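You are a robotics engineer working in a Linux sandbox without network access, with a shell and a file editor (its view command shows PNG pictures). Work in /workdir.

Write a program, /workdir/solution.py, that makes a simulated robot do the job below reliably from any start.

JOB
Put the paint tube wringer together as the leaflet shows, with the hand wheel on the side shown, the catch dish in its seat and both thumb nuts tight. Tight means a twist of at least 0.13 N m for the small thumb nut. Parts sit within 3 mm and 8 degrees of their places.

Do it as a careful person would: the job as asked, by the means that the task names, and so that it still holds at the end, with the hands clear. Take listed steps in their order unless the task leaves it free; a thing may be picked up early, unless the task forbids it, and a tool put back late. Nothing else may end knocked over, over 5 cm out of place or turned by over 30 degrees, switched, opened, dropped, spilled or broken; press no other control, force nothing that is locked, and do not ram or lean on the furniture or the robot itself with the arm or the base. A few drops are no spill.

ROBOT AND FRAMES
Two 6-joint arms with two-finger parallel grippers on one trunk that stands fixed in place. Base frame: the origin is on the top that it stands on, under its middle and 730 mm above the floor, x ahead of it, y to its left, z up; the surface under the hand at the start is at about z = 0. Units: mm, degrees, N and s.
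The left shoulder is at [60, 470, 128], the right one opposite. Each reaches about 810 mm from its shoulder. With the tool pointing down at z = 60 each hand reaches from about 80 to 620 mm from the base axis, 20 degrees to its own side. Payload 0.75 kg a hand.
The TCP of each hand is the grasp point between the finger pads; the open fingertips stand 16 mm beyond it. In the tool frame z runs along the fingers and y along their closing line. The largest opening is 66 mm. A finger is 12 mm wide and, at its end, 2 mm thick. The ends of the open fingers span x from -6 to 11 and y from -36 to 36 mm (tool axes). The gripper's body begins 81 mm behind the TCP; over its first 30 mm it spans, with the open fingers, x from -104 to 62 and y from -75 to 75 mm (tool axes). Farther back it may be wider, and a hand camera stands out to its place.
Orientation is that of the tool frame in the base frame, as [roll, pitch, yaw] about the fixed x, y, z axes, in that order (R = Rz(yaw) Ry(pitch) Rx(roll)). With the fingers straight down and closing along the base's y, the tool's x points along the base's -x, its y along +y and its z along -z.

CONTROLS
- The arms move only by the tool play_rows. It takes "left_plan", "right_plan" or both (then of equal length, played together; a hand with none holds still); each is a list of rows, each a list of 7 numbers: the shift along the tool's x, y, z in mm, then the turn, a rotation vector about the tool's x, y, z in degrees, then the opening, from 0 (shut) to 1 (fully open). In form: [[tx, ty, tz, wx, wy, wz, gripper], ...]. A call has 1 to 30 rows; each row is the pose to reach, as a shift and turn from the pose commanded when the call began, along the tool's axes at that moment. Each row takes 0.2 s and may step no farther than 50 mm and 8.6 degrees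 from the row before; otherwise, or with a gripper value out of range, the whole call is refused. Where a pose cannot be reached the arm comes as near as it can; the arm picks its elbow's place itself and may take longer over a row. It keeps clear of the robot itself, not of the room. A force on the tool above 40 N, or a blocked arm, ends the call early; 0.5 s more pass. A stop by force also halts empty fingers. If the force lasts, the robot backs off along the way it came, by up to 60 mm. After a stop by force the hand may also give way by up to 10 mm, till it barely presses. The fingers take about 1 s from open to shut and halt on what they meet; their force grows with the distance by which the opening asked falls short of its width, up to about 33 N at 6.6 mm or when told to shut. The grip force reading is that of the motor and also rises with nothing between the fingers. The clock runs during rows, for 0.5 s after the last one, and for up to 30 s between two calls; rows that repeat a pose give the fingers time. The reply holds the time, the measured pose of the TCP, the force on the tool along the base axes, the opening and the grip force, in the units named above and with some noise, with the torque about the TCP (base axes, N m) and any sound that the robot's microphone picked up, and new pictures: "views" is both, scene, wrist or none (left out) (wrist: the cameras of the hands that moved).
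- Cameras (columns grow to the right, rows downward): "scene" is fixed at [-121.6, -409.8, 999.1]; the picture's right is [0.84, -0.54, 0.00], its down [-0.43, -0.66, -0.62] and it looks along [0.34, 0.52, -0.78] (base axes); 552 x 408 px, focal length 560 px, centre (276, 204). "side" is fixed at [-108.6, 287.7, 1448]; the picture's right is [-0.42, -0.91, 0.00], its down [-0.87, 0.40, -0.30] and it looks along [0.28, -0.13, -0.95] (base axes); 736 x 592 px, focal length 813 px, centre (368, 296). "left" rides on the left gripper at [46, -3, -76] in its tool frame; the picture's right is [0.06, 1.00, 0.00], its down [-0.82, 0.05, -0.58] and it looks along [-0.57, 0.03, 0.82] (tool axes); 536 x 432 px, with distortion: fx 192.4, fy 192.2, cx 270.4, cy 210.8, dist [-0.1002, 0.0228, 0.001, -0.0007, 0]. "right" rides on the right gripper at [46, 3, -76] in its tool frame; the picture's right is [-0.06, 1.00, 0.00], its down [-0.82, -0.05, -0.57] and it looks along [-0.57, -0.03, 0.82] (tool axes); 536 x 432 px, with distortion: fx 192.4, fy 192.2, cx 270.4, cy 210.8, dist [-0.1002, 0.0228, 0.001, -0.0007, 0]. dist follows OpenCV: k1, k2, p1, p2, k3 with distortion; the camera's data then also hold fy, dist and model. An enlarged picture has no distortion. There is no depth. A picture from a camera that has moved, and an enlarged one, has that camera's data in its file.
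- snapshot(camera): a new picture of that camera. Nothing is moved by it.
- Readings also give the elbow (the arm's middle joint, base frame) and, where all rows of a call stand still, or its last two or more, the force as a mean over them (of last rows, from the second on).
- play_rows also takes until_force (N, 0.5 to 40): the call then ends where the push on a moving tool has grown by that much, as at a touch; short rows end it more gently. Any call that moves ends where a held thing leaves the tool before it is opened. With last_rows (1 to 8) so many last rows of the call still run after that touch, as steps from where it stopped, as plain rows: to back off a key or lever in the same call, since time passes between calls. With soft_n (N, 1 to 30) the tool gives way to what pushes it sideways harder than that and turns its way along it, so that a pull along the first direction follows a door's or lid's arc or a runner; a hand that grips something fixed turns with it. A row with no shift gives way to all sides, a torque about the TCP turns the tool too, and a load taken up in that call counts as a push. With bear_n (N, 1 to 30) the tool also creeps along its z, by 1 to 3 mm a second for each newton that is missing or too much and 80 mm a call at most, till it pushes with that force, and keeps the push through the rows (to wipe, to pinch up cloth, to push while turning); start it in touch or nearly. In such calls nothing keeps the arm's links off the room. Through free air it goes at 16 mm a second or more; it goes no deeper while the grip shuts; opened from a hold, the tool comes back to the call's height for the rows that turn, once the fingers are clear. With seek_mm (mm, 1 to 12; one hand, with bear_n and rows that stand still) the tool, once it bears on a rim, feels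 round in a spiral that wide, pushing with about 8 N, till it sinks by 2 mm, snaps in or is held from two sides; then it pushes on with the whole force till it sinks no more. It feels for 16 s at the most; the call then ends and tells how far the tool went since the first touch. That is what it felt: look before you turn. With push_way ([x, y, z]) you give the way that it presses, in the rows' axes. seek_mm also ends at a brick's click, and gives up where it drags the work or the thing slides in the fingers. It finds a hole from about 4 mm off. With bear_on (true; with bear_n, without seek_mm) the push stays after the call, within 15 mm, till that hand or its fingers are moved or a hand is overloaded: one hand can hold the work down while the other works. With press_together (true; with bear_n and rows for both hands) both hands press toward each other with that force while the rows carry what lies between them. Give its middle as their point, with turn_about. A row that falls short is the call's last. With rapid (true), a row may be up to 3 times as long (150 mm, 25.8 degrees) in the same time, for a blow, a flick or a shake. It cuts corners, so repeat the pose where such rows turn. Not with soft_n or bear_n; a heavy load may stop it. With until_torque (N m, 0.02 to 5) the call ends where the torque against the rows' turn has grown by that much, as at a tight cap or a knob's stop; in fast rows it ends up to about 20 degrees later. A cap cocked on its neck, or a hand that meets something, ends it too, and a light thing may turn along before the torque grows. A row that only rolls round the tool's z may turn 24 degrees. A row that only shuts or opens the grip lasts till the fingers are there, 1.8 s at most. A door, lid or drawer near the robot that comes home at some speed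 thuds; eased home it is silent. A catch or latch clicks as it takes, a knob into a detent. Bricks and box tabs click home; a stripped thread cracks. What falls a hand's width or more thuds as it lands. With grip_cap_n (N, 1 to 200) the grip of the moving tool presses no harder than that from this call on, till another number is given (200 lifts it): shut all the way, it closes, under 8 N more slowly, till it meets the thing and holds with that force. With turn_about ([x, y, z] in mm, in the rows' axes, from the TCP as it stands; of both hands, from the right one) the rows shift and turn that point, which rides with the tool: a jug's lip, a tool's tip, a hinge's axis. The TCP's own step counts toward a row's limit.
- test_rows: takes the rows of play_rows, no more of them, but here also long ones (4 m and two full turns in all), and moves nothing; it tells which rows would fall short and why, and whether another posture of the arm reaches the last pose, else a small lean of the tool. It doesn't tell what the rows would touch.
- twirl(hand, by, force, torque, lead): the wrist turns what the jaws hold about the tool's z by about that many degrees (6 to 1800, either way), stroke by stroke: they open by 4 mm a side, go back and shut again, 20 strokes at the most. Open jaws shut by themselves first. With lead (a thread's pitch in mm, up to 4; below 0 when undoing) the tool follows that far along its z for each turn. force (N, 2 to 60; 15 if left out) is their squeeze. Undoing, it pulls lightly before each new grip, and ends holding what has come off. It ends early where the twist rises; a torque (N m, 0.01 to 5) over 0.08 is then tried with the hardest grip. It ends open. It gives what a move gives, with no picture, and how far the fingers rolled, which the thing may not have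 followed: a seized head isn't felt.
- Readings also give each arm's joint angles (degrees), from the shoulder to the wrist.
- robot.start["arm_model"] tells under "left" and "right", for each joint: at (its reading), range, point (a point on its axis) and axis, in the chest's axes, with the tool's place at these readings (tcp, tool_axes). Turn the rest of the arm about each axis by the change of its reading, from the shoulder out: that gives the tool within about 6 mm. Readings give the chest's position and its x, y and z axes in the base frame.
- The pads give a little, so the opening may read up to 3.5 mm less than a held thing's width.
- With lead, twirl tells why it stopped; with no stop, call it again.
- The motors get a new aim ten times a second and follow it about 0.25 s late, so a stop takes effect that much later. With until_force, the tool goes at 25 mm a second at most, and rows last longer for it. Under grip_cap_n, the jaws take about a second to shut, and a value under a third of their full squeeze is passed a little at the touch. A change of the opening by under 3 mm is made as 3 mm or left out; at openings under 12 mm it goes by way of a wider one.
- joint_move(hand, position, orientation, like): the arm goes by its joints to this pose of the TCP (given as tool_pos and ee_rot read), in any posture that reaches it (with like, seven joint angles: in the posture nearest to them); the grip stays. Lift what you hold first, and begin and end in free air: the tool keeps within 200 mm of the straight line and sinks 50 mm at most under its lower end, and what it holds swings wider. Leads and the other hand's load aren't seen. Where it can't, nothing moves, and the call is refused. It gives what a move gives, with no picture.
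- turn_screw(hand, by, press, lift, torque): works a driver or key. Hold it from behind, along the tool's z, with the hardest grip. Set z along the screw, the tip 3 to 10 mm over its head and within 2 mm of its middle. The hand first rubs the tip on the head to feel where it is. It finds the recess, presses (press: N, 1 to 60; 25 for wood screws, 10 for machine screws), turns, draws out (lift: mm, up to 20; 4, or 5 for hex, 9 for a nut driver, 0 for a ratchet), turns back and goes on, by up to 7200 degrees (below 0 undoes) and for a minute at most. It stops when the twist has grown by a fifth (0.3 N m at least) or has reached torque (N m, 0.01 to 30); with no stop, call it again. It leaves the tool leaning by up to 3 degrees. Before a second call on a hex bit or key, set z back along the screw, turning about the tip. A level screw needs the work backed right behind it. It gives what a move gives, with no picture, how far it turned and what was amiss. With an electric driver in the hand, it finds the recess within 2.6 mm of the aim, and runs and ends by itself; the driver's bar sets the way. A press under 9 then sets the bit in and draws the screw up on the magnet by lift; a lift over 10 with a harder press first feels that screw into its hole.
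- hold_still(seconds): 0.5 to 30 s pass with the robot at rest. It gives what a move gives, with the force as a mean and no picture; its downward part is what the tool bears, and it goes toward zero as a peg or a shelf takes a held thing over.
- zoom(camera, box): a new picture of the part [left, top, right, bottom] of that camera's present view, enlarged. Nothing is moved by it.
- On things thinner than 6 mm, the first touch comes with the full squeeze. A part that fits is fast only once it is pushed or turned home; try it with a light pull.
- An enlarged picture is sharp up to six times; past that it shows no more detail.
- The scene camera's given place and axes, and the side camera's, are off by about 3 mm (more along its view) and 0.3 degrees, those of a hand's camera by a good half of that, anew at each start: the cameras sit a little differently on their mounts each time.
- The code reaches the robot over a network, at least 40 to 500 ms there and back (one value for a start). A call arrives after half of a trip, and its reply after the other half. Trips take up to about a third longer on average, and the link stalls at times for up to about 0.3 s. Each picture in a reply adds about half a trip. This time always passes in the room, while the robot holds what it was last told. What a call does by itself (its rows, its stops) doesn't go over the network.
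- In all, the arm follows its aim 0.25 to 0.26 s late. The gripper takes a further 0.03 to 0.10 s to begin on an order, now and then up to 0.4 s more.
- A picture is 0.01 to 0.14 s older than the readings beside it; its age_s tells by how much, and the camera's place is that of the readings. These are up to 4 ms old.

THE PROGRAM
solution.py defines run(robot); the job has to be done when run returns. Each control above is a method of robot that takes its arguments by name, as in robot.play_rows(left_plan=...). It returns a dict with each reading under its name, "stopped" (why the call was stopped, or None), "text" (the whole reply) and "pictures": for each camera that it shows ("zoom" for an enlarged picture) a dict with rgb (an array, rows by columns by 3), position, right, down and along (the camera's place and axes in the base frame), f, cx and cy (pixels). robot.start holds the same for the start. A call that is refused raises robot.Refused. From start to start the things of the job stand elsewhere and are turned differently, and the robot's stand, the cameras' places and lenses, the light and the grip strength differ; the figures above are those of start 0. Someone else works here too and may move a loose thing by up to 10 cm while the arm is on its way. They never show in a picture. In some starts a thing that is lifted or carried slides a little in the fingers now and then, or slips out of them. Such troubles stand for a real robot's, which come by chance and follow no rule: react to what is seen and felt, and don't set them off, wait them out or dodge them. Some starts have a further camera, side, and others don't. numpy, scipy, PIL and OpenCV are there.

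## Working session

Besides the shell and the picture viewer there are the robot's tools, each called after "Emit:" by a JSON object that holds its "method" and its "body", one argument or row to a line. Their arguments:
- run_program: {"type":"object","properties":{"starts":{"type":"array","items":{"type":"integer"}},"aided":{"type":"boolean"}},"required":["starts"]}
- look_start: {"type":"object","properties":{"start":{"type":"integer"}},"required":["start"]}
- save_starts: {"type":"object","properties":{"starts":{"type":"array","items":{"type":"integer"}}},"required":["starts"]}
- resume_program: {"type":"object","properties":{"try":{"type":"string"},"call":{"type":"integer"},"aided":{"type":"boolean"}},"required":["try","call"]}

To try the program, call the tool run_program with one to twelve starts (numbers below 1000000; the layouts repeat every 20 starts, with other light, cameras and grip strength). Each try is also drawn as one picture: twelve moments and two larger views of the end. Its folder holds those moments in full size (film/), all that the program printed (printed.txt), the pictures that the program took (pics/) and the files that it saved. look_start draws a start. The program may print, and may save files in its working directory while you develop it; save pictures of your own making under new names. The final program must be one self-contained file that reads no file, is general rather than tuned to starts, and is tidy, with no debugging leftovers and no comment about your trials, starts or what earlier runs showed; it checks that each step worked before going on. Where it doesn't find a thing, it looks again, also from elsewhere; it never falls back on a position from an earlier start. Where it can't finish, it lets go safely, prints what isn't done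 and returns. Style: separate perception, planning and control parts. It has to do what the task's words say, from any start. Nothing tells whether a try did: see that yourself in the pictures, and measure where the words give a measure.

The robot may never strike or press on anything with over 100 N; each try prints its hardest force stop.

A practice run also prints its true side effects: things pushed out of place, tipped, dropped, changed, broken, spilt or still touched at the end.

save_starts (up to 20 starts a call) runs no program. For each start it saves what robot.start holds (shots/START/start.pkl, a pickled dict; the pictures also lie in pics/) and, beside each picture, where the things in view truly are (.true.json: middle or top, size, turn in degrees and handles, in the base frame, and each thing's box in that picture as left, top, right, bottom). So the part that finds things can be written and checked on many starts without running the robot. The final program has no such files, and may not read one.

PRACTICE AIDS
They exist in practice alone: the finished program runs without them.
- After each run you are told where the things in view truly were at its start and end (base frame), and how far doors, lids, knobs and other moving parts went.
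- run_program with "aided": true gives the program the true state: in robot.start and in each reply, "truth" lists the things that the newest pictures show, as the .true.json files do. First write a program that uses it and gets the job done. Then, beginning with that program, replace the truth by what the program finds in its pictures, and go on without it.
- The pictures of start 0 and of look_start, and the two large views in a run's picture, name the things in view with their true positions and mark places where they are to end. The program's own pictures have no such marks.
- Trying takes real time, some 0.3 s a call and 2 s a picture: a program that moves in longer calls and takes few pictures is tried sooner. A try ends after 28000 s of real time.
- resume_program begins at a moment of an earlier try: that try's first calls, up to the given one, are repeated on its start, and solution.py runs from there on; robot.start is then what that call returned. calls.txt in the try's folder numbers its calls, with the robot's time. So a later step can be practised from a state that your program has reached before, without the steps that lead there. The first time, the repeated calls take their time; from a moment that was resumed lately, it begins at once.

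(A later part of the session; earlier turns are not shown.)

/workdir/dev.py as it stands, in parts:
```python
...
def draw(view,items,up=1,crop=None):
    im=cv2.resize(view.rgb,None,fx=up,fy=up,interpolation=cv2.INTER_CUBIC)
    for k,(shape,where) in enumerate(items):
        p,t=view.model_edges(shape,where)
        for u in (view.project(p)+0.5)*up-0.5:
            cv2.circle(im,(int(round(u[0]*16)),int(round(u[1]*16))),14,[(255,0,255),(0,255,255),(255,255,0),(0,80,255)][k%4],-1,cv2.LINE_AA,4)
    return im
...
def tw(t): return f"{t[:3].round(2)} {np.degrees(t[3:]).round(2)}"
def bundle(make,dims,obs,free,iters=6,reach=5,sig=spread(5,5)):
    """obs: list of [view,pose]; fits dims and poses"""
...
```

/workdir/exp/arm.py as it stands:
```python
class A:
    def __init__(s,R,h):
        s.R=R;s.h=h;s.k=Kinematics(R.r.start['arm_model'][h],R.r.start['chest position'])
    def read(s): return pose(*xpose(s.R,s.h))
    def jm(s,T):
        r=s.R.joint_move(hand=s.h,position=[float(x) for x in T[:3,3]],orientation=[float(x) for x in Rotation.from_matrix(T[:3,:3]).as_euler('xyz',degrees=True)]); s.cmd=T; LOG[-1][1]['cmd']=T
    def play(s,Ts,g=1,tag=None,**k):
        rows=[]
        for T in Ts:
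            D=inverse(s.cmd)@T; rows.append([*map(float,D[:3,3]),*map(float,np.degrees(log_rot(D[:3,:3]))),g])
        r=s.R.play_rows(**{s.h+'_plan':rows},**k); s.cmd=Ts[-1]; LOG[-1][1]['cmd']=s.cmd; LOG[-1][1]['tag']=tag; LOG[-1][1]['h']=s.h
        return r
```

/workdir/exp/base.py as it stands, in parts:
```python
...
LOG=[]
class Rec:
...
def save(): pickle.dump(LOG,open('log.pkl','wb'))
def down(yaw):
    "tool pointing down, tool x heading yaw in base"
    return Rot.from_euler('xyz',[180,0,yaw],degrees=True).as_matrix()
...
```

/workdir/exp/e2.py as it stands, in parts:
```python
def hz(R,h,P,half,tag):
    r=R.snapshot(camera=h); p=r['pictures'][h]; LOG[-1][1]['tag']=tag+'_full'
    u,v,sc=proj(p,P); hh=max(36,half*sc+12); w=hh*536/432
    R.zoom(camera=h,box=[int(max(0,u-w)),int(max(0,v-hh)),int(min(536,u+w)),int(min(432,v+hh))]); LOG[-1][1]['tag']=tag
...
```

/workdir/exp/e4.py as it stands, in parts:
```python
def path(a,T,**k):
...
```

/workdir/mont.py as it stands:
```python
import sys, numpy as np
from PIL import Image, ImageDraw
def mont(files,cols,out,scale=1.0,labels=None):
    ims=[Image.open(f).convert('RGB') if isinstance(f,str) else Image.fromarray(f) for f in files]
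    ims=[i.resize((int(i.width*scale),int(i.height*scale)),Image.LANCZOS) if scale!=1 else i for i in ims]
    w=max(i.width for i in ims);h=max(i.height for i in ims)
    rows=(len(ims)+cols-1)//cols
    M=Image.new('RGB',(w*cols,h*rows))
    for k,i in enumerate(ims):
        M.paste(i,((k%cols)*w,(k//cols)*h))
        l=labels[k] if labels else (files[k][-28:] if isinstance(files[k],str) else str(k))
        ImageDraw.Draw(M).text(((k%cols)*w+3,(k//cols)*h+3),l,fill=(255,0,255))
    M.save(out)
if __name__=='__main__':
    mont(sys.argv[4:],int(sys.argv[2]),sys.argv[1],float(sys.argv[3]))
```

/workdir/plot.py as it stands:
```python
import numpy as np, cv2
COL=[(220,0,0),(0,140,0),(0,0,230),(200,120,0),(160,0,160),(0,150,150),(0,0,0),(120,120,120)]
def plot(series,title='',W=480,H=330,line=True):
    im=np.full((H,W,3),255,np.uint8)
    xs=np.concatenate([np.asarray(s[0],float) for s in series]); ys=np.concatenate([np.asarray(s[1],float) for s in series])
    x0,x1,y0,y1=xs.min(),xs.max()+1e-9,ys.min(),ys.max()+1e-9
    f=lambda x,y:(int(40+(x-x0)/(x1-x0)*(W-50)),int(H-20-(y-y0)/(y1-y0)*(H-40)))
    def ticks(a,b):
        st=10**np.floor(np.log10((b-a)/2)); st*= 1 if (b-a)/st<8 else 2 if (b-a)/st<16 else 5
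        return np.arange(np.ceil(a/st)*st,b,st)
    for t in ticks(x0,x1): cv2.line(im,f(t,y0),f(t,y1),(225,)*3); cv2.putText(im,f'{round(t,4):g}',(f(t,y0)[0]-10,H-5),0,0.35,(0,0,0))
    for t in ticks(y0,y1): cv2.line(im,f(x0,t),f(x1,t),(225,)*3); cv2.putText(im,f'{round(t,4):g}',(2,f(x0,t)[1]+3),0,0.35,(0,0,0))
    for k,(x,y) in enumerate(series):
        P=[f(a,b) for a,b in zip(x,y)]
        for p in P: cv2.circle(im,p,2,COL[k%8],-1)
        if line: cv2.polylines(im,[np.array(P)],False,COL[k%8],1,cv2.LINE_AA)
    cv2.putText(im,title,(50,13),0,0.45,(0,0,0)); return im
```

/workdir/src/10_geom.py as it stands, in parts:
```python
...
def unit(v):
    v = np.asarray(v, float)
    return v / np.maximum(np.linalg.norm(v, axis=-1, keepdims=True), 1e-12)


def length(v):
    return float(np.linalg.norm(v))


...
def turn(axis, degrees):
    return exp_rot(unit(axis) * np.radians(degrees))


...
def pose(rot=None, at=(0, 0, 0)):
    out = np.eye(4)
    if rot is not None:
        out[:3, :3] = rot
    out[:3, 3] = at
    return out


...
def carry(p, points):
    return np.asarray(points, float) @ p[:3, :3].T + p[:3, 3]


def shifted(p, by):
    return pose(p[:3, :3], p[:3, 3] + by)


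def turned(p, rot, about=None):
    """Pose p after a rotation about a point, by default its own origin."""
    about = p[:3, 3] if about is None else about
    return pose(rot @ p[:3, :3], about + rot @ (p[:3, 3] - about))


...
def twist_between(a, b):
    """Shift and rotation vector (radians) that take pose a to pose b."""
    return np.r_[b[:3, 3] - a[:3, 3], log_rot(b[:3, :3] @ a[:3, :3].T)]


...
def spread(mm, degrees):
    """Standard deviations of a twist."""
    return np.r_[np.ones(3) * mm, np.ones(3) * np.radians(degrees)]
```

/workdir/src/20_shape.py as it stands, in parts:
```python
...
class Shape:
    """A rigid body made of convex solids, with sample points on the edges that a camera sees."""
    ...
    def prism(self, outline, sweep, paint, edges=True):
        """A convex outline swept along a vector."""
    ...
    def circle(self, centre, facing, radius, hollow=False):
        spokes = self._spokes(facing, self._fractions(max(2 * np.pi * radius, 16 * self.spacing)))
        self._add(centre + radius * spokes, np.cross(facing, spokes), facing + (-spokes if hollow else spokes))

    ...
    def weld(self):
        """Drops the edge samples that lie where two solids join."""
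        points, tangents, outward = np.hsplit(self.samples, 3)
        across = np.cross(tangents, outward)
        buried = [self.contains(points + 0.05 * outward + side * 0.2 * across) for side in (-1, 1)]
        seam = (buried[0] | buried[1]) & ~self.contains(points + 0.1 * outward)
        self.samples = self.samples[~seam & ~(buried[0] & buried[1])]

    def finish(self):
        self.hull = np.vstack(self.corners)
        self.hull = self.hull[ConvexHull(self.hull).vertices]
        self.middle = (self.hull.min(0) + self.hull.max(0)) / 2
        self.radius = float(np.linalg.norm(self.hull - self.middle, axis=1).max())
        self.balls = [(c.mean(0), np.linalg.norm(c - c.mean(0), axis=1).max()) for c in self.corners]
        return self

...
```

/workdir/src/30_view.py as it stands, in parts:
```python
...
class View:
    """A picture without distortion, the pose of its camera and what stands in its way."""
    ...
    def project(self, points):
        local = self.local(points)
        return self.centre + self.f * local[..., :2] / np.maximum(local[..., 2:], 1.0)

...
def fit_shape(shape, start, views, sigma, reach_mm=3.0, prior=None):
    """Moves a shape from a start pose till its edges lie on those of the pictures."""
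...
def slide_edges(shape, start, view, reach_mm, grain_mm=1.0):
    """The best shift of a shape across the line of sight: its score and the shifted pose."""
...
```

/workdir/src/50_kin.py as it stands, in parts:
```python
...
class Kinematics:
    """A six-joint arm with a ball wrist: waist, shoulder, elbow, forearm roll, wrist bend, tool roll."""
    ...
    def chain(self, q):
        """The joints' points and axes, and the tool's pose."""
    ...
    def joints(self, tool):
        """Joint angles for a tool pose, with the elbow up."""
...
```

View /workdir/v/a.png

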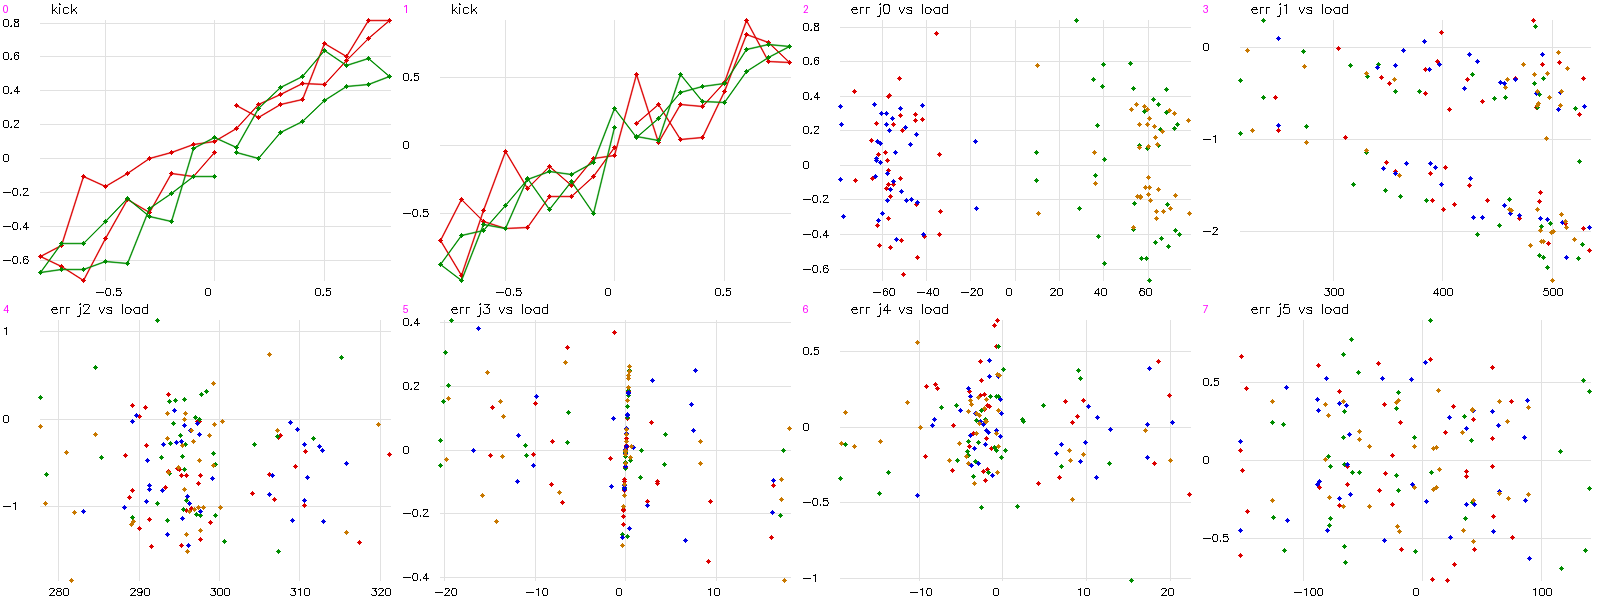

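```bash
cd /workdir; cat > t4.py <<'E'
from dev import *
from plot import plot
out=pickle.load(open('cal.pkl','rb'))
P=[]
def feats(o,k,names):
    p,a,T=k.chain(o['q']); c=o['cam'][:3,3]
    J=np.hstack([np.cross(a,c-p),a]).T
    cols=[]
    load=np.array([np.cross(T[:3,3]*0.4+p[4]*0.6-p[j],-Z)@a[j] for j in range(6)])
    R=T[:3,:3]
    for n in names:
        if n=='off': cols+=list(J.T*np.radians(1))
        if n=='cam': cols+=[np.r_[R[:,i],0,0,0] for i in range(3)]+[np.r_[0,0,0,R[:,i]]*np.radians(.1) for i in range(3)]
        if n=='flex': cols+=[J[:,j]*np.radians(1)*load[j]/(300 if j<3 else 80) for j in (1,2,3,4)]
        if n=='gain': cols+=[J[:,j]*(o['q'][j]-[0,0.3,1.3,0,1.5,0][j])*0.01 for j in range(6)]
        if n=='base': cols+=[np.r_[e,0,0,0] for e in np.eye(3)]
        if n=='tilt': cols+=[np.r_[np.cross(e,c-p[0]),e]*np.radians(1) for e in np.eye(3)[:2]]
        if n=='wrot': cols+=[np.r_[np.cross(e,c-T[:3,3]),e]*np.radians(1) for e in np.eye(3)]
        if n=='back': cols+=[J[:,j]*np.radians(1)*o['sg'][j] for j in range(6)]
        if n=='gback': cols+=[J[:,j]*np.radians(1)*np.tanh(load[j]/3) for j in (3,4)]
    return np.array(cols).T
W=np.diag(1/spread(0.3,0.08))
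for names in (['off','cam'],['off','cam','flex'],['off','cam','flex','base'],['off','cam','flex','gain'],['off','cam','flex','tilt'],['off','cam','flex','back','gback']):
  print(names)
  for D in sorted(set(o['D'] for o in out)):
    for h in ('left','right'):
        O=[o for o in out if o['D']==D and o['h']==h]; k=Kinematics(O[0]['am'],[0,0,128])
        A=np.vstack([W@feats(o,k,names) for o in O]); b=np.concatenate([W@twist_between(o['cam'],o['true']) for o in O])
        x=np.linalg.solve(A.T@A+np.eye(A.shape[1])/9,A.T@b); r=((b-A@x).reshape(-1,6)@np.linalg.inv(W))
        print('  ',tw(r.std(0)),x.round(1 if 'back' not in names else 2))
        if len(names)==2:
            e=np.degrees([o['qc']-o['q'] for o in O]); sg=np.array([o['sg'] for o in O])
            m=(e[::2]+e[1::2])/2; d=(e[::2]-e[1::2])/2*sg[::2]
            P.append(plot([(range(len(m)),m[:,j]) for j in range(6)],'mean',400,300)); print('     band',d.mean(0),d.std(0))
mont(P,4,'v/a.png')
E
python3 t4.py
```

```text
['off', 'cam']
   [1.05 1.15 1.33] [0.14 0.12 0.06] [ 0.6 -1.2  1.5 -3.3 -2.2  1.2  0.1 -0.7  6.1  0.8 -1.  -0.2]
     band [0.28 0.64 0.29 0.07 0.04 0.35] [0.13 0.21 0.26 0.09 0.2  0.16]
   [0.33 1.16 0.67] [0.11 0.08 0.08] [-0.4 -0.  -0.1  0.3  0.5  2.6 -0.5  1.1  6.3 -1.7  2.3  2.3]
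     band [0.34 0.66 0.43 0.08 0.09 0.34] [0.11 0.22 0.21 0.08 0.14 0.13]
   [0.44 0.82 0.67] [0.15 0.08 0.09] [ 0.4  0.5  0.  -0.4  0.4  1.2 -0.7  1.8 -0.6 -2.8 -1.9 -0.1]
     band [0.2  0.68 0.38 0.1  0.07 0.33] [0.08 0.13 0.16 0.07 0.14 0.11]
   [0.41 0.54 0.56] [0.11 0.08 0.06] [ 0.   0.5 -0.3  0.1  0.7 -1.4 -0.1  0.4 -1.5  1.3  0.1 -0. ]
     band [0.23 0.7  0.48 0.12 0.06 0.25] [0.08 0.17 0.15 0.09 0.1  0.11]
['off', 'cam', 'flex']
   [1.1  1.16 0.53] [0.16 0.17 0.07] [ 0.5 -2.2  2.4 -3.3 -1.9  1.2  0.  -0.6  8.2  1.2 -0.5 -0.3  0.6 -1.2  1.2  0.9]
   [0.35 1.18 0.43] [0.12 0.08 0.07] [-0.4  0.4 -0.1  0.3  0.5  2.7 -0.4  1.1  5.8 -1.4  2.   1.9 -0.2 -0.  -0.2  0.1]
   [0.43 0.81 0.48] [0.17 0.09 0.09] [ 0.4  0.9  0.3 -0.4  0.3  1.2 -0.7  1.7 -1.4 -3.1 -2.  -0.2 -0.2 -0.2 -0.4 -0.2]
   [0.41 0.54 0.52] [0.11 0.08 0.05] [ 0.   0.4  1.1  0.1  0.7 -1.4 -0.1  0.4 -1.4  1.4  0.2 -0.   0.1 -1.4  0.   0.5]
['off', 'cam', 'flex', 'base']
   [0.46 0.48 0.45] [0.14 0.13 0.05] [ 0.9 -0.   0.4 -3.3 -2.4  1.5 -0.3 -0.6  2.3  0.7 -0.6  0.1 -0.1  0.   0.  -0.2 -5.7  3.2 -1.3]
   [0.31 0.65 0.44] [0.11 0.06 0.07] [-0.  -0.6  1.   0.3  0.4  3.2 -0.2  1.2  6.5 -1.8  2.2  0.2  0.1 -0.5  0.5  0.4  4.   0.9  0.2]
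   [0.39 0.59 0.39] [0.15 0.08 0.09] [ 0.1  0.1  0.4 -0.4  0.6  0.9 -0.6  1.4 -1.1 -3.  -2.1 -0.1 -0.  -0.1 -0.1 -0.2  3.4 -0.2 -2. ]
   [0.39 0.5  0.5 ] [0.1  0.08 0.06] [ 0.1 -0.1  1.5  0.   0.9 -1.3 -0.   0.4 -2.7  1.1  0.2 -0.2  0.2 -1.8  0.   0.5  1.2  0.5 -2.8]
['off', 'cam', 'flex', 'gain']
   [0.76 0.72 0.4 ] [0.13 0.16 0.14] [ 1.4 -0.6  1.2 -3.3 -2.2  1.2 -0.2 -0.9  7.3  1.  -0.6  0.4 -0.6  0.3  1.  -0.8  1.5  0.6 -1.6  0.6 -2.8  0.1]
   [0.42 0.94 0.39] [0.11 0.09 0.13] [ 0.   1.2 -0.7  0.3  0.3  2.7 -0.1  0.9  4.8 -1.3  1.8  1.4 -0.9  0.8 -0.1  0.  -0.7  1.1  0.1 -0.1  0.3 -0. ]
   [0.46 0.74 0.37] [0.14 0.08 0.09] [ 0.2  0.8  0.7 -0.4  0.2  1.2 -0.5  1.7 -2.3 -2.9 -1.9 -0.3 -0.2 -0.5  1.   1.3 -0.5  0.2  0.4  2.1  2.1 -0.1]
   [0.41 0.49 0.52] [0.11 0.08 0.06] [ 0.1  0.5  1.   0.1  0.6 -1.4 -0.1  0.4 -1.8  1.4  0.2 -0.1 -0.  -1.3  2.6  0.7 -0.2  0.1 -0.1  4.2  0.4  0. ]
['off', 'cam', 'flex', 'tilt']
   [0.82 0.94 0.47] [0.19 0.15 0.07] [ 0.7 -0.9  1.3 -3.5 -1.9  1.3 -0.2 -0.6  8.7  1.4  0.7 -0.2  0.7 -0.2  1.7  0.7 -1.1 -1.1]
   [0.36 0.85 0.3 ] [0.1  0.1  0.04] [-0.2 -0.4  0.7 -0.   0.2  2.9 -0.2  1.1  4.3 -1.5  0.6  1.2 -0.3 -0.6 -0.9 -0.2 -0.5  0.7]
   [0.43 0.75 0.49] [0.17 0.1  0.09] [ 0.4  0.7  0.4 -0.4  0.3  1.2 -0.6  1.7 -1.6 -3.1 -2.3 -0.2 -0.3 -0.3 -0.6 -0.2  0.2  0.2]
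   [0.35 0.54 0.36] [0.09 0.08 0.06] [-0.2  0.8 -0.1  0.4  0.8 -1.6  0.   0.4 -1.   1.3  0.3  0.  -0.1 -0.3  0.2  0.3 -0.  -0.4]
['off', 'cam', 'flex', 'back', 'gback']
   [1.1  1.17 0.52] [0.16 0.16 0.07] [ 0.55 -2.17  2.45 -3.25 -1.88  1.21  0.04 -0.65  8.24  1.18 -0.48 -0.3   0.6  -1.31  1.19  0.51 -0.    0.01 -0.    0.    0.   -0.    0.    0.06]
   [0.35 1.18 0.44] [0.12 0.08 0.07] [-0.39  0.35 -0.12  0.25  0.46  2.66 -0.37  1.14  5.82 -1.42  1.97  1.85 -0.25  0.03 -0.73  0.09  0.   -0.    0.    0.   -0.    0.01  0.11 -0.01]
   [0.42 0.81 0.48] [0.17 0.09 0.09] [ 0.44  0.86  0.36 -0.44  0.31  1.23 -0.7   1.75 -1.4  -3.12 -2.05 -0.17 -0.25 -0.24  0.03 -0.33  0.    0.   -0.    0.   -0.    0.   -0.07  0.02]
   [0.41 0.54 0.52] [0.1  0.08 0.06] [ 0.    0.39  1.03  0.04  0.69 -1.44 -0.14  0.47 -1.48  1.12  0.06 -0.03  0.05 -1.33  0.81  1.11  0.   -0.    0.    0.01  0.01 -0.   -0.15 -0.13]
```

View /workdir/v/a.png

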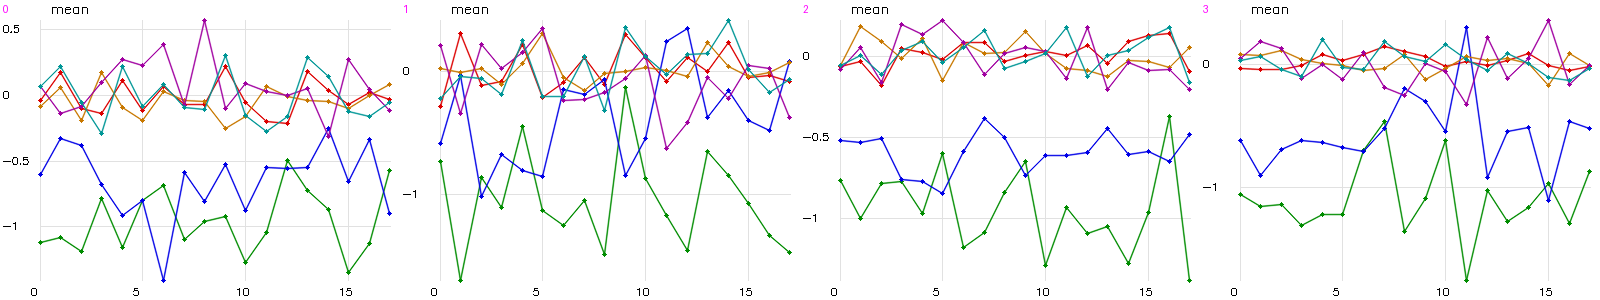

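```bash
cd /workdir; cat > t5.py <<'E'
from dev import *
for D,tags in (('runs/007_start3',['j4']),('runs/006_start0',['j3'])):
    L=pickle.load(open(D+'/log.pkl','rb')); s=L[0][2]; k=Kinematics(s['arm_model']['left'],s['chest position']); c=0
    for n,kw,r in L:
        extra=[x for x in r if not x.startswith(('left_','right_','chest')) and x not in('stopped','text','time','truth','pictures','arm_model') and 'allow' not in x]
        if extra or r.get('stopped'): print(n,r.get('stopped'),[(x,r[x]) for x in extra])
        if kw.get('tag') in tags and c<20:
            c+=1
            T=pose(Rotation.from_euler('xyz',r['left_ee_rot'],degrees=True).as_matrix(),r['left_tool_pos']); q=k.joints(T); qc=k.joints(kw['cmd'])
            print(np.degrees(qc)[3:5],np.degrees(q),T[:3,3],r['left_force'])
E
python3 t5.py
```

```text
zoom None [('2.01 times; it has an f, cx and cy of its own', '')]
zoom None [('2.01 times; it has an f, cx and cy of its own', '')]
zoom None [('2.55 times; it has an f, cx and cy of its own', '')]
zoom None [('2.55 times; it has an f, cx and cy of its own', '')]
zoom None [('2.98 times; it has an f, cx and cy of its own', '')]
zoom None [('2.98 times; it has an f, cx and cy of its own', '')]
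zoom None [('2.45 times; it has an f, cx and cy of its own', '')]
zoom None [('2.45 times; it has an f, cx and cy of its own', '')]
zoom None [('1.84 times; it has an f, cx and cy of its own', '')]
zoom None [('1.84 times; it has an f, cx and cy of its own', '')]
zoom None [('2.55 times; it has an f, cx and cy of its own', '')]
zoom None [('2.55 times; it has an f, cx and cy of its own', '')]
zoom None [('1.95 times; it has an f, cx and cy of its own', '')]
zoom None [('1.95 times; it has an f, cx and cy of its own', '')]
zoom None [('1.76 times; it has an f, cx and cy of its own', '')]
zoom None [('1.76 times; it has an f, cx and cy of its own', '')]
zoom None [('2.63 times; it has an f, cx and cy of its own', '')]
zoom None [('2.63 times; it has an f, cx and cy of its own', '')]
zoom None [('1.94 times; it has an f, cx and cy of its own', '')]
zoom None [('1.94 times; it has an f, cx and cy of its own', '')]
zoom None [('1.64 times; it has an f, cx and cy of its own', '')]
zoom None [('1.64 times; it has an f, cx and cy of its own', '')]
zoom None [('1.78 times; it has an f, cx and cy of its own', '')]
zoom None [('1.78 times; it has an f, cx and cy of its own', '')]
zoom None [('2.66 times; it has an f, cx and cy of its own', '')]
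zoom None [('2.66 times; it has an f, cx and cy of its own', '')]
zoom None [('3.21 times; it has an f, cx and cy of its own', '')]
zoom None [('3.21 times; it has an f, cx and cy of its own', '')]
zoom None [('2.62 times; it has an f, cx and cy of its own', '')]
zoom None [('2.62 times; it has an f, cx and cy of its own', '')]
zoom None [('1.84 times; it has an f, cx and cy of its own', '')]
zoom None [('1.84 times; it has an f, cx and cy of its own', '')]
zoom None [('2.16 times; it has an f, cx and cy of its own', '')]
zoom None [('2.16 times; it has an f, cx and cy of its own', '')]
zoom None [('2.17 times; it has an f, cx and cy of its own', '')]
zoom None [('2.17 times; it has an f, cx and cy of its own', '')]
zoom None [('2.92 times; it has an f, cx and cy of its own', '')]
zoom None [('2.92 times; it has an f, cx and cy of its own', '')]
zoom None [('1.99 times; it has an f, cx and cy of its own', '')]
zoom None [('1.99 times; it has an f, cx and cy of its own', '')]
zoom None [('1.71 times; it has an f, cx and cy of its own', '')]
zoom None [('1.71 times; it has an f, cx and cy of its own', '')]
zoom None [('2.22 times; it has an f, cx and cy of its own', '')]
zoom None [('2.22 times; it has an f, cx and cy of its own', '')]
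zoom None [('3.51 times; it has an f, cx and cy of its own', '')]
zoom None [('3.51 times; it has an f, cx and cy of its own', '')]
zoom None [('2.12 times; it has an f, cx and cy of its own', '')]
zoom None [('2.12 times; it has an f, cx and cy of its own', '')]
zoom None [('3.28 times; it has an f, cx and cy of its own', '')]
zoom None [('3.28 times; it has an f, cx and cy of its own', '')]
zoom None [('2.72 times; it has an f, cx and cy of its own', '')]
zoom None [('2.72 times; it has an f, cx and cy of its own', '')]
zoom None [('1.75 times; it has an f, cx and cy of its own', '')]
zoom None [('1.75 times; it has an f, cx and cy of its own', '')]
zoom None [('3.62 times; it has an f, cx and cy of its own', '')]
zoom None [('3.62 times; it has an f, cx and cy of its own', '')]
zoom None [('3.17 times; it has an f, cx and cy of its own', '')]
zoom None [('3.17 times; it has an f, cx and cy of its own', '')]
zoom None [('1.91 times; it has an f, cx and cy of its own', '')]
zoom None [('1.91 times; it has an f, cx and cy of its own', '')]
zoom None [('1.92 times; it has an f, cx and cy of its own', '')]
zoom None [('1.92 times; it has an f, cx and cy of its own', '')]
zoom None [('4.04 times; it has an f, cx and cy of its own', '')]
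zoom None [('4.04 times; it has an f, cx and cy of its own', '')]
zoom None [('3.13 times; it has an f, cx and cy of its own', '')]
zoom None [('3.13 times; it has an f, cx and cy of its own', '')]
zoom None [('2.93 times; it has an f, cx and cy of its own', '')]
zoom None [('2.93 times; it has an f, cx and cy of its own', '')]
zoom None [('1.57 times; it has an f, cx and cy of its own', '')]
zoom None [('1.57 times; it has an f, cx and cy of its own', '')]
zoom None [('2.63 times; it has an f, cx and cy of its own', '')]
zoom None [('2.63 times; it has an f, cx and cy of its own', '')]
[ 0.   88.05] [-50.53  35.3   58.45   0.1   88.11  39.35] [358.8 107.7 158.4] [-1.9, 3.7, -2.8]
[ 0.   88.15] [-50.48  35.29  58.45  -0.05  88.25  39.41] [358.4 108.  158.5] [-1.9, 3.6, -0.5]
[ 0.   88.25] [-50.49  35.32  58.39  -0.02  87.99  39.39] [359.1 107.1 158.5] [0.3, -1.0, -1.0]
[ 0.   88.35] [-50.52  35.29  58.64   0.16  88.01  39.36] [358.8 108.2 157.5] [7.8, -8.4, 2.1]
[ 0.   88.45] [-50.51  35.29  58.64   0.06  88.35  39.36] [357.8 108.9 157.5] [0.3, -0.8, -1.4]
[ 0.   88.55] [-50.52  35.36  58.5   -0.05  88.76  39.35] [356.9 109.3 157.7] [-1.6, 0.6, -2.6]
[ 0.   88.65] [-50.54  35.34  58.52   0.03  88.71  39.33] [357.1 109.3 157.8] [-4.3, 2.8, -2.7]
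[ 0.   88.75] [-50.5   35.32  58.55   0.05  88.56  39.37] [357.6 109.2 157.8] [2.5, -2.6, -0.5]
[ 0.   88.65] [-50.47  35.29  58.63  -0.03  88.56  39.41] [357.4 109.5 157.6] [-1.1, 1.2, -1.1]
[ 0.   88.55] [-50.52  35.26  58.44   0.03  88.87  39.35] [357.  109.6 158.9] [-6.5, 6.7, -3.7]
[ 0.   88.45] [-50.5   35.31  58.36   0.15  88.41  39.38] [358.7 108.5 158.8] [1.7, -2.2, 0.2]
[ 0.   88.35] [-50.48  35.28  58.41   0.03  88.24  39.4 ] [358.7 108.  158.8] [1.1, -2.0, 1.0]
[ 0.   88.25] [-50.51  35.3   58.38   0.02  88.25  39.38] [358.6 107.8 158.8] [1.5, -1.8, 0.3]
[ 0.   88.15] [-50.5   35.3   58.57  -0.04  87.97  39.38] [358.6 107.5 157.7] [-1.6, 1.5, -1.4]
[ 0.   88.05] [-50.51  35.41  58.11  -0.05  88.47  39.38] [358.6 107.4 159.3] [-7.3, 9.1, -5.0]
[ 0.   87.95] [-50.49  35.31  58.25   0.14  87.88  39.4 ] [360.2 106.8 159.3] [-0.1, 1.6, 0.1]
[ 0.   87.85] [-50.51  35.37  58.14   0.08  87.85  39.38] [360.2 106.1 159.4] [5.0, -6.1, 2.3]
[ 0.   87.75] [-50.49  35.35  58.2   -0.05  87.65  39.31] [360.3 105.6 159.2] [4.3, -5.5, 2.1]
[ 0.   87.65] [-50.51  35.35  58.19  -0.06  87.79  39.28] [359.8 105.8 159.2] [-0.6, 0.9, 0.0]
[ 0.   87.55] [-50.46  35.43  58.23   0.16  87.64  39.42] [361.  106.2 158.4] [-0.9, 2.2, -1.5]
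[ 0.15 84.29] [-50.59  35.5   61.63   0.03  84.01  39.5 ] [359.3 105.9 140.1] [0.0, 0.2, -0.8]
[ 0.3  84.29] [-50.59  35.52  61.59   0.2   84.54  39.58] [358.7 107.6 140.2] [-5.3, 6.0, -2.2]
[ 0.45 84.29] [-50.59  35.55  61.54   0.2   84.56  39.58] [358.8 107.5 140.2] [-4.5, 4.5, -1.7]
[ 0.6  84.29] [-50.61  35.55  61.51   0.26  84.66  39.55] [358.7 107.7 140.3] [-6.9, 8.1, -3.3]
[ 0.75 84.29] [-50.6   35.52  61.5    0.81  84.26  39.5 ] [361.1 107.8 140.6] [0.6, 0.0, 1.3]
[ 0.9  84.29] [-50.6   35.56  61.47   0.81  84.26  39.51] [361.2 107.7 140.5] [2.2, -2.8, 0.9]
[ 1.05 84.29] [-50.57  35.51  61.53   0.76  84.02  39.54] [361.6 107.3 140.5] [3.5, -5.4, 3.0]
[ 1.2  84.29] [-50.63  35.58  61.49   1.06  84.52  39.45] [361.1 108.9 140.2] [-5.1, 5.6, -2.5]
[ 1.05 84.29] [-50.62  35.6   61.47   1.06  84.53  39.46] [361.2 108.9 140.2] [-3.6, 4.9, -2.9]
[ 0.9  84.29] [-50.62  35.56  61.5    1.06  84.53  39.46] [361.1 109.  140.3] [-5.2, 6.2, -1.8]
[ 0.75 84.29] [-50.62  35.59  61.45   1.06  84.54  39.46] [361.2 108.9 140.3] [-1.0, 2.3, 0.2]
[ 0.6  84.29] [-50.59  35.52  61.52   0.68  84.09  39.54] [361.2 107.2 140.5] [2.7, -3.8, 1.7]
[ 0.45 84.29] [-50.62  35.57  61.46   0.74  84.17  39.49] [361.1 107.2 140.4] [2.1, -2.7, 2.5]
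[ 0.3  84.29] [-50.62  35.57  61.48   0.74  84.16  39.49] [361.1 107.2 140.3] [1.7, -3.6, 2.3]
[ 0.15 84.29] [-50.61  35.5   61.59   0.24  84.14  39.56] [359.6 106.5 140.3] [-0.6, 0.2, 0.0]
[-0.   84.29] [-50.57  35.55  61.51   0.16  84.23  39.6 ] [359.6 106.5 140.3] [2.3, -4.2, 1.3]
[-0.15 84.29] [-50.58  35.54  61.53   0.16  84.22  39.59] [359.5 106.5 140.3] [2.9, -1.2, 0.3]
[-0.3  84.29] [-50.56  35.49  61.63  -0.28  84.28  39.56] [358.1 106.1 140.2] [-1.3, 1.2, -0.9]
[-0.45 84.29] [-50.58  35.49  61.62  -0.28  84.28  39.55] [358.  106.  140.2] [-1.2, 1.3, -1.6]
[-0.6  84.29] [-50.6   35.53  61.56  -0.21  84.38  39.52] [358.  106.1 140.2] [-3.2, 3.6, -0.9]
```

```bash
cd /workdir; sed -n '1,/^def run/p' exp/e4.py | head -n -1 >> exp/arm.py; sed -n '1,/^def run/p' exp/e2.py | head -n -1 >> exp/arm.py
cat > exp/e5.py <<'E'
def lean(head,tilt): return turn(Z,head)@turn(Y,-tilt)@down(180)
def run(robot):
    R=Rec(robot)
    arms={h:A(R,h) for h in ('left','right')}
    for h,s in (('left',1),('right',-1)): arms[h].jm(pose(down(180),[330,s*430,240]))
    for h,c,head,tag,half in (('left',[407,457,22],0,'block',30),('left',[393,355,22],-13,'block',30),('left',[384,260,30],-25,'plain',70),('right',[452,-311,21],15,'dish',40),('right',[449,-169,19],40,'nut',30),('right',[385,-140,26],50,'bridge',70)):
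        a=arms[h]; M=lean(head,55); p=np.array(c)-turn(Z,head)[:,0]*20; p[2]=68
        path(a,pose(M,p+[0,0,100])); path(a,pose(M,p)); a.play([a.cmd]*2)
        hz(R,h,c,half,tag); path(a,pose(M,p+[0,0,100]))
    a,b=arms['left'],arms['right']
    path(a,pose(down(120),[290,172,170])); path(a,pose(down(230),[290,172,90]));hz(R,'left',[293,172,25],70,'wheel');path(a,pose(down(230),[290,172,170]))
    path(a,pose(lean(-90,70),[330,70,250]))
    for yaw in (270,180,225):
        path(b,pose(down(yaw),[330,-40,200]),g=0.4); b.play([b.cmd]*2,g=0.4)
        hz(R,'left',[330,-40,220],75,'grip')
    for g in (1,0.72,0.4,0.3,0):
        b.play([b.cmd],g=g); R.zoom(camera='right',box=[0,0,536,432]); LOG[-1][1]['tag']='own'; R.zoom(camera='right',box=[170,130,370,290]); LOG[-1][1]['tag']='own'
    save()
E
cat src/00* src/10* src/30* src/50* exp/base.py exp/arm.py exp/e5.py > solution.py
```

```text
(no output)
```

Emit:
{"method": "run_program", "body": {
  "starts": [6],
  "aided": true
}}

```text
start 6: the program ran to its end; ended at 78 s after 71 calls; force stops 0; side effects: none; picture: runs/008_start6/film.png
truly, at the start (base frame, mm): hand wheel roller middle [293.0, 172.0, 25.0], turned -38.0 degrees; plain roller middle [384.0, 260.0, 30.0], turned -90.0 degrees; bearing block middle [393.0, 355.0, 22.0], turned -103.0 degrees; bearing block middle [407.0, 457.0, 22.0], turned -13.0 degrees; bridge bar middle [385.0, -140.0, 26.0], turned -90.0 degrees; catch dish middle [452.0, -311.0, 21.0], turned 175.0 degrees; small thumb nut middle [211.0, -302.0, 19.0], turned -39.0 degrees; small thumb nut middle [449.0, -169.0, 19.0], turned -179.0 degrees; wringer frame middle [334.0, 55.0, 56.0], turned -90.0 degrees; tube wringer board middle [340.0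, 55.0, 15.0], turned -90.0 degrees; tube wringer leaflet middle [613.0, 86.0, 133.0], turned -89.0 degrees
truly, at the end (base frame, mm): hand wheel roller middle [293.0, 172.0, 25.0], turned -38.0 degrees; plain roller middle [384.0, 260.0, 30.0], turned -90.0 degrees; bearing block middle [393.0, 355.0, 22.0], turned -103.0 degrees; bearing block middle [407.0, 457.0, 22.0], turned -13.0 degrees; bridge bar middle [385.0, -140.0, 26.0], turned -90.0 degrees; catch dish middle [452.0, -311.0, 21.0], turned 175.0 degrees; small thumb nut middle [211.0, -302.0, 19.0], turned -39.0 degrees; small thumb nut middle [449.0, -169.0, 19.0], turned -179.0 degrees; wringer frame middle [334.0, 55.0, 56.0], turned -90.0 degrees; tube wringer board middle [340.0, 55.0, 15.0], turned -90.0 degrees; tube wringer leaflet middle [613.0, 86.0, 133.0], turned -89.0 degrees
```

```bash
cd /workdir; python3 - <<'E'
import pickle
from mont import mont
L=pickle.load(open('runs/008_start6/log.pkl','rb'))
Z=[(i,k,r['pictures']['zoom']) for i,(n,k,r) in enumerate(L) if n=='zoom']
A=Z[:10]+[Z[10],Z[15]]
mont([z[2]['rgb'] for z in A],4,'v/a.png',0.9,[f"{z[0]} {z[2]['f']} {z[2]['cx']} {z[2]['cy']}" for z in A])
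E
```

```text
(no output)
```

View /workdir/v/a.png

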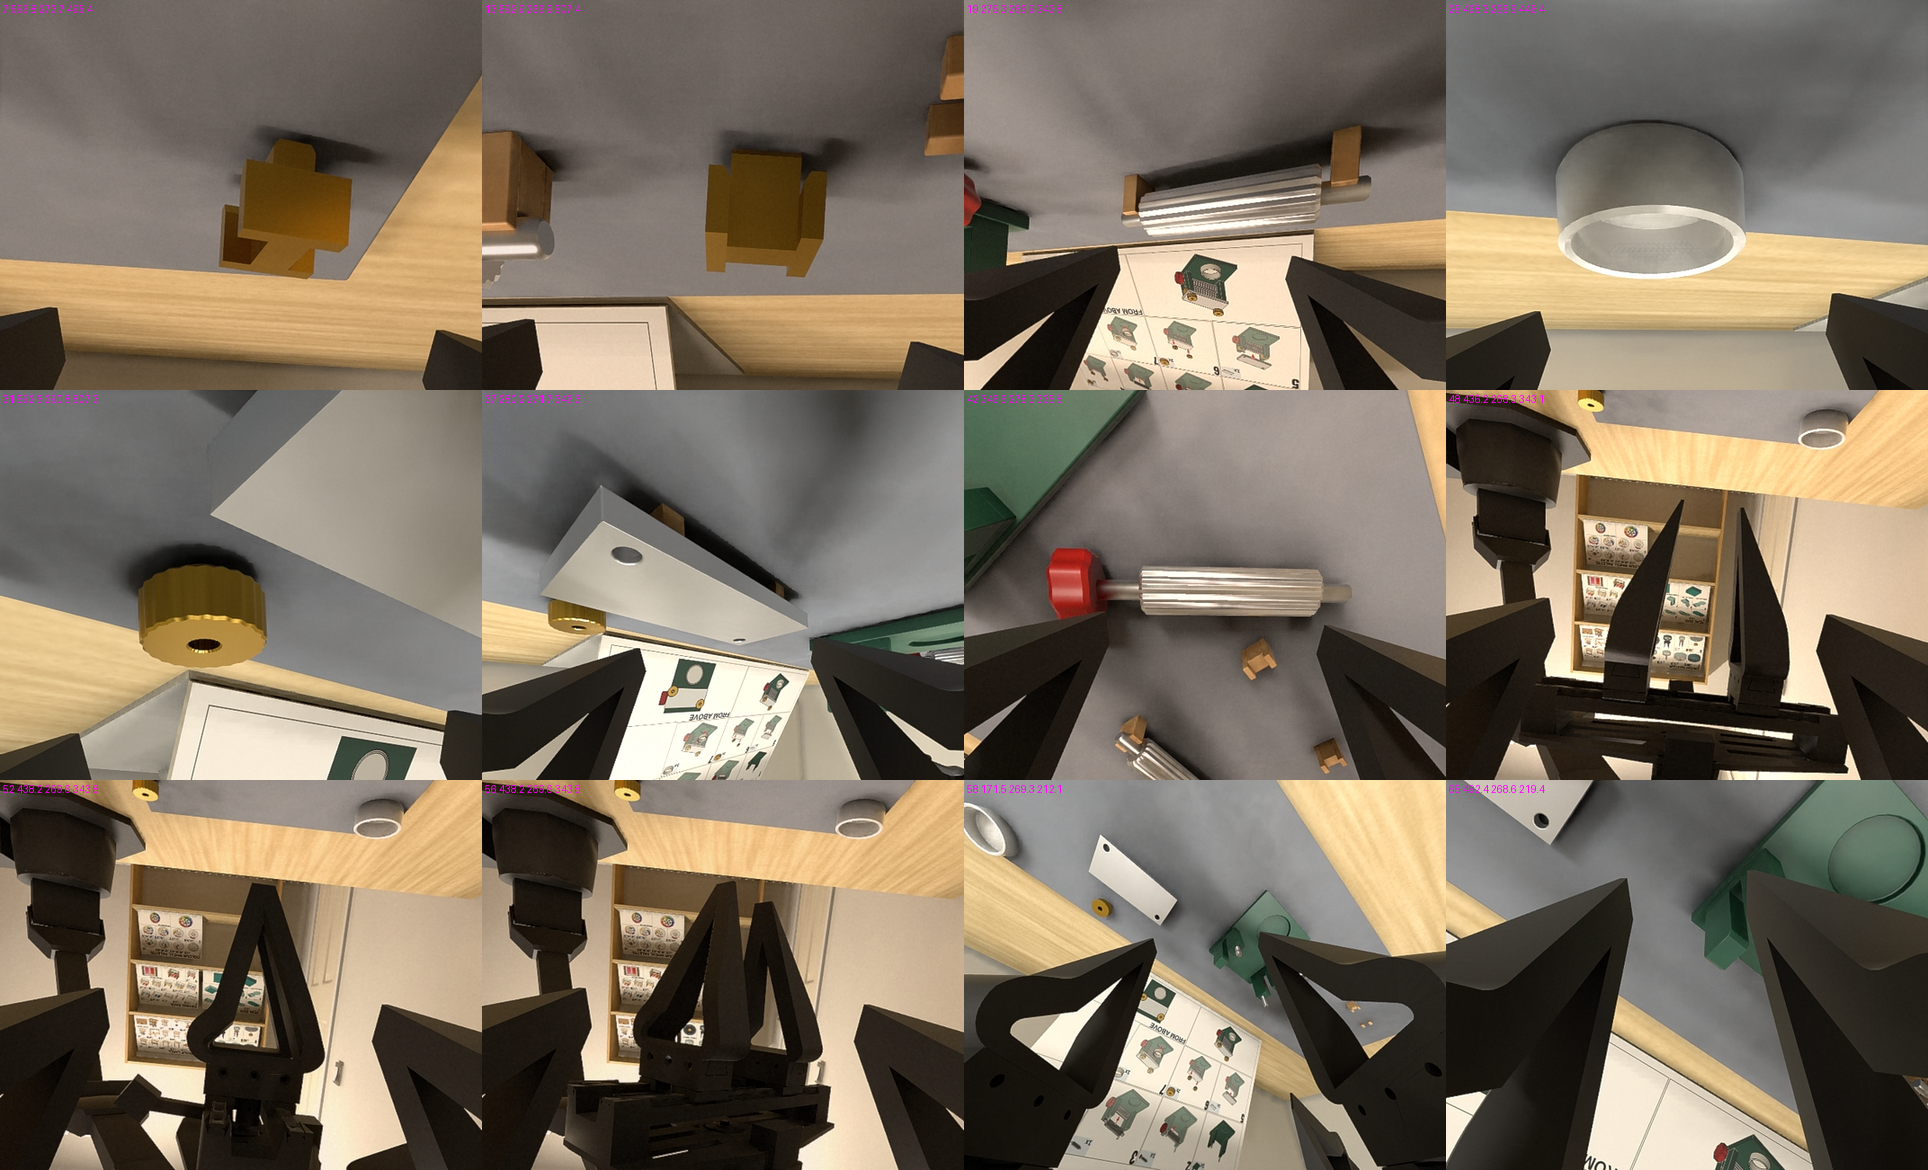

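```bash
cd /workdir; cat > t6.py <<'E'
from dev import *
import inspect
def block(wx=4,fy=6.8,oy=10.5,fx=10,h=19,fz=6,c=1.5,cz=3,wc=1.2,wz=2):
    s=Shape(1.2)
    s.prism([(x,-fy,z) for x,z in ((wx-wc,0),(wx,wz),(wx,h),(-wx,h),(-wx,wz),(wc-wx,0))],2*fy*Y,'brass')
    for k in (-1,1): s.prism([(-fx,k*y,z) for y,z in ((fy+c,fz),(oy,fz),(oy,h),(fy,h),(fy,fz+cz))],2*fx*X,'brass')
    s.weld(); return s.finish()
def plain(r=9.8,l=37.5,b=1.5,a=4,e=53,ab=0.3):
    s=Shape(2); s.rod(-l*Y,l*Y,r,'steel',(b,b))
    for k in (-1,1): s.rod(k*l*Y,k*e*Y,a,'steel',(None,ab))
    return s.finish()
def wheel(r=9.8,l=37.5,b=1.5,a=4,e=53,ab=0.3,w0=57,w1=71,wr=15.3,wb=1.5):
    s=Shape(2); s.rod(-l*Y,l*Y,r,'steel',(b,b))
    s.rod(l*Y,e*Y,a,'steel',(None,ab)); s.rod(-l*Y,-w0*Y,a,'steel',(None,None)); s.rod(-w0*Y,-w1*Y,wr,'red',(wb,wb))
    return s.finish()
def bridge(w=24,l=55,h=8,hx=16,hy=45,hr=3.8):
    s=Shape(2); s.box((-w,w),(-l,l),(0,h),'steel')
    for k in (-1,1): s.circle(np.array([k*hx,k*hy,h]),Z,hr,True)
    return s.finish()
def nut(r=12.8,z0=4,h=14,b=0.5,hr=3.3):
    s=Shape(1.2); s.rod(z0*Z,h*Z,r,'brass',(b,b)); s.rod(0*Z,z0*Z,6,'brass',(0,None)); s.circle(h*Z,Z,hr,True); return s.finish()
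def dish(r=24,h=18,b=1.5,tb=0.3,ri=21.3):
    s=Shape(2); s.rod(0*Z,h*Z,r,'white',(b,tb)); s.circle(h*Z,Z,ri,True); return s.finish()
L=pickle.load(open('runs/005_start0/log.pkl','rb')); L2=pickle.load(open('runs/008_start6/log.pkl','rb'))
ims=[]
for make,name,tag,free in ((block,'bearing block','block','wx fy oy h fz c cz wc wz'),(plain,'plain roller','plain','r l b a'),(wheel,'hand wheel roller','wheel','r l b a w0 wr wb'),(bridge,'bridge bar','bridge','w h hx hy hr'),(nut,'small thumb nut','nut','z0 b hr'),(dish,'catch dish','dish','h b ri')):
    dims={k:float(p.default) for k,p in inspect.signature(make).parameters.items()}; s=make(); obs=[]
    for LL in (L,L2):
        for n,k,r in LL:
            if n=='zoom' and k.get('tag') in (name,tag):
                v=View(r['pictures']['zoom']); hand=k['camera'] in('left','right')
                if hand and make is not block: v.mask=cv2.dilate(cv2.morphologyEx((v.rgb.max(2)<55).astype(np.uint8),cv2.MORPH_OPEN,np.ones((25,25))),np.ones((9,9)))>0
                t=min([t for t in LL[0][2]['truth'] if t['name']==name],key=lambda t:length(v.project(t['centre'])-v.size/2))
                R=turn(Z,t['yaw']+90); p0=pose(R,t['centre']-R@s.middle); best=Fit(p0)
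                for a in (-6,-3,0,3,6):
                  for dz in (-6,0,6):
                    sc,p=slide_edges(s,shifted(turned(p0,turn(Z,a)),dz*unit(p0[:3,3]-v.eye)),v,15,0.6)
                    sg=spread(5,3 if hand else .5)
                    f=fit_shape(s,p,[v],sg,2); f=fit_shape(s,f.pose,[v],sg,1)
                    if f.support>best.support: best=f
                obs.append([v,best.pose,spread(5,3 if hand else .3)])
    print(tag); bundle(make,dims,obs,free.split(),8,6); bundle(make,dims,obs,free.split(),8,4); s=make(**dims)
    for o in ([obs[-1],obs[-2],obs[4]] if make is block else [obs[-1],obs[2]] if make is not dish else [obs[-1]]):
        v,w=o[:2]; im=draw(v,[(s,w)],3); u=v.project(carry(w,s.hull))*3; a=np.maximum(u.min(0)-30,0).astype(int); b=(u.max(0)+30).astype(int); im=im[a[1]:b[1],a[0]:b[0]]
        k=min(480/im.shape[1],380/im.shape[0]); ims.append(cv2.resize(im,None,fx=k,fy=k,interpolation=cv2.INTER_AREA))
mont(ims,4,'v/a.png')
E
python3 t6.py
```

```text
block
wx=4.12(0.01) fy=6.65(0.01) oy=10.70(0.01) h=19.44(0.10) fz=7.17(0.10) c=1.35(0.10) cz=2.01(0.07) wc=2.51(0.21) wz=1.46(0.11) [0.84 0.91 0.92 0.95 0.97 0.98 0.99 0.96 0.97 0.99 0.9  0.95]
wx=4.12(0.01) fy=6.65(0.01) oy=10.70(0.01) h=19.45(0.10) fz=7.17(0.10) c=1.36(0.10) cz=2.02(0.07) wc=2.53(0.21) wz=1.47(0.11) [0.84 0.91 0.92 0.95 0.97 0.98 0.99 0.96 0.97 0.99 0.9  0.95]
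plain
r=9.93(0.02) l=38.12(0.05) b=1.72(0.11) a=3.95(0.03) [0.79 0.92 0.88 0.93 0.89 0.76]
r=9.93(0.02) l=38.11(0.05) b=1.70(0.11) a=3.95(0.03) [0.78 0.91 0.88 0.93 0.89 0.76]
wheel
r=9.82(0.02) l=37.95(0.05) b=1.78(0.10) a=3.72(0.04) w0=56.20(0.05) wr=15.50(0.05) wb=2.09(0.08) [0.86 0.78 0.85 0.84 0.74 0.82]
r=9.82(0.02) l=37.95(0.05) b=1.78(0.10) a=3.77(0.04) w0=56.20(0.05) wr=15.53(0.05) wb=2.12(0.08) [0.86 0.78 0.86 0.84 0.73 0.82]
bridge
w=23.98(0.03) h=7.77(0.06) hx=15.97(0.05) hy=45.00(0.05) hr=3.74(0.03) [0.97 0.96 0.82 0.98 0.97 0.95]
w=23.98(0.03) h=7.77(0.06) hx=15.97(0.05) hy=45.00(0.05) hr=3.74(0.03) [0.97 0.96 0.82 0.98 0.97 0.95]
nut
z0=4.21(0.05) b=-0.03(0.02) hr=3.41(0.02) [0.91 0.89 0.8  0.77 0.8  0.82 0.8  0.71]
z0=4.19(0.05) b=-0.06(0.02) hr=3.42(0.02) [0.91 0.89 0.81 0.79 0.81 0.81 0.81 0.7 ]
dish
h=17.76(0.19) b=1.45(0.22) ri=20.61(0.02) [0.93 0.88 0.96 0.97 0.67 0.83]
h=17.75(0.19) b=1.44(0.22) ri=20.61(0.02) [0.93 0.87 0.96 0.97 0.68 0.83]
```

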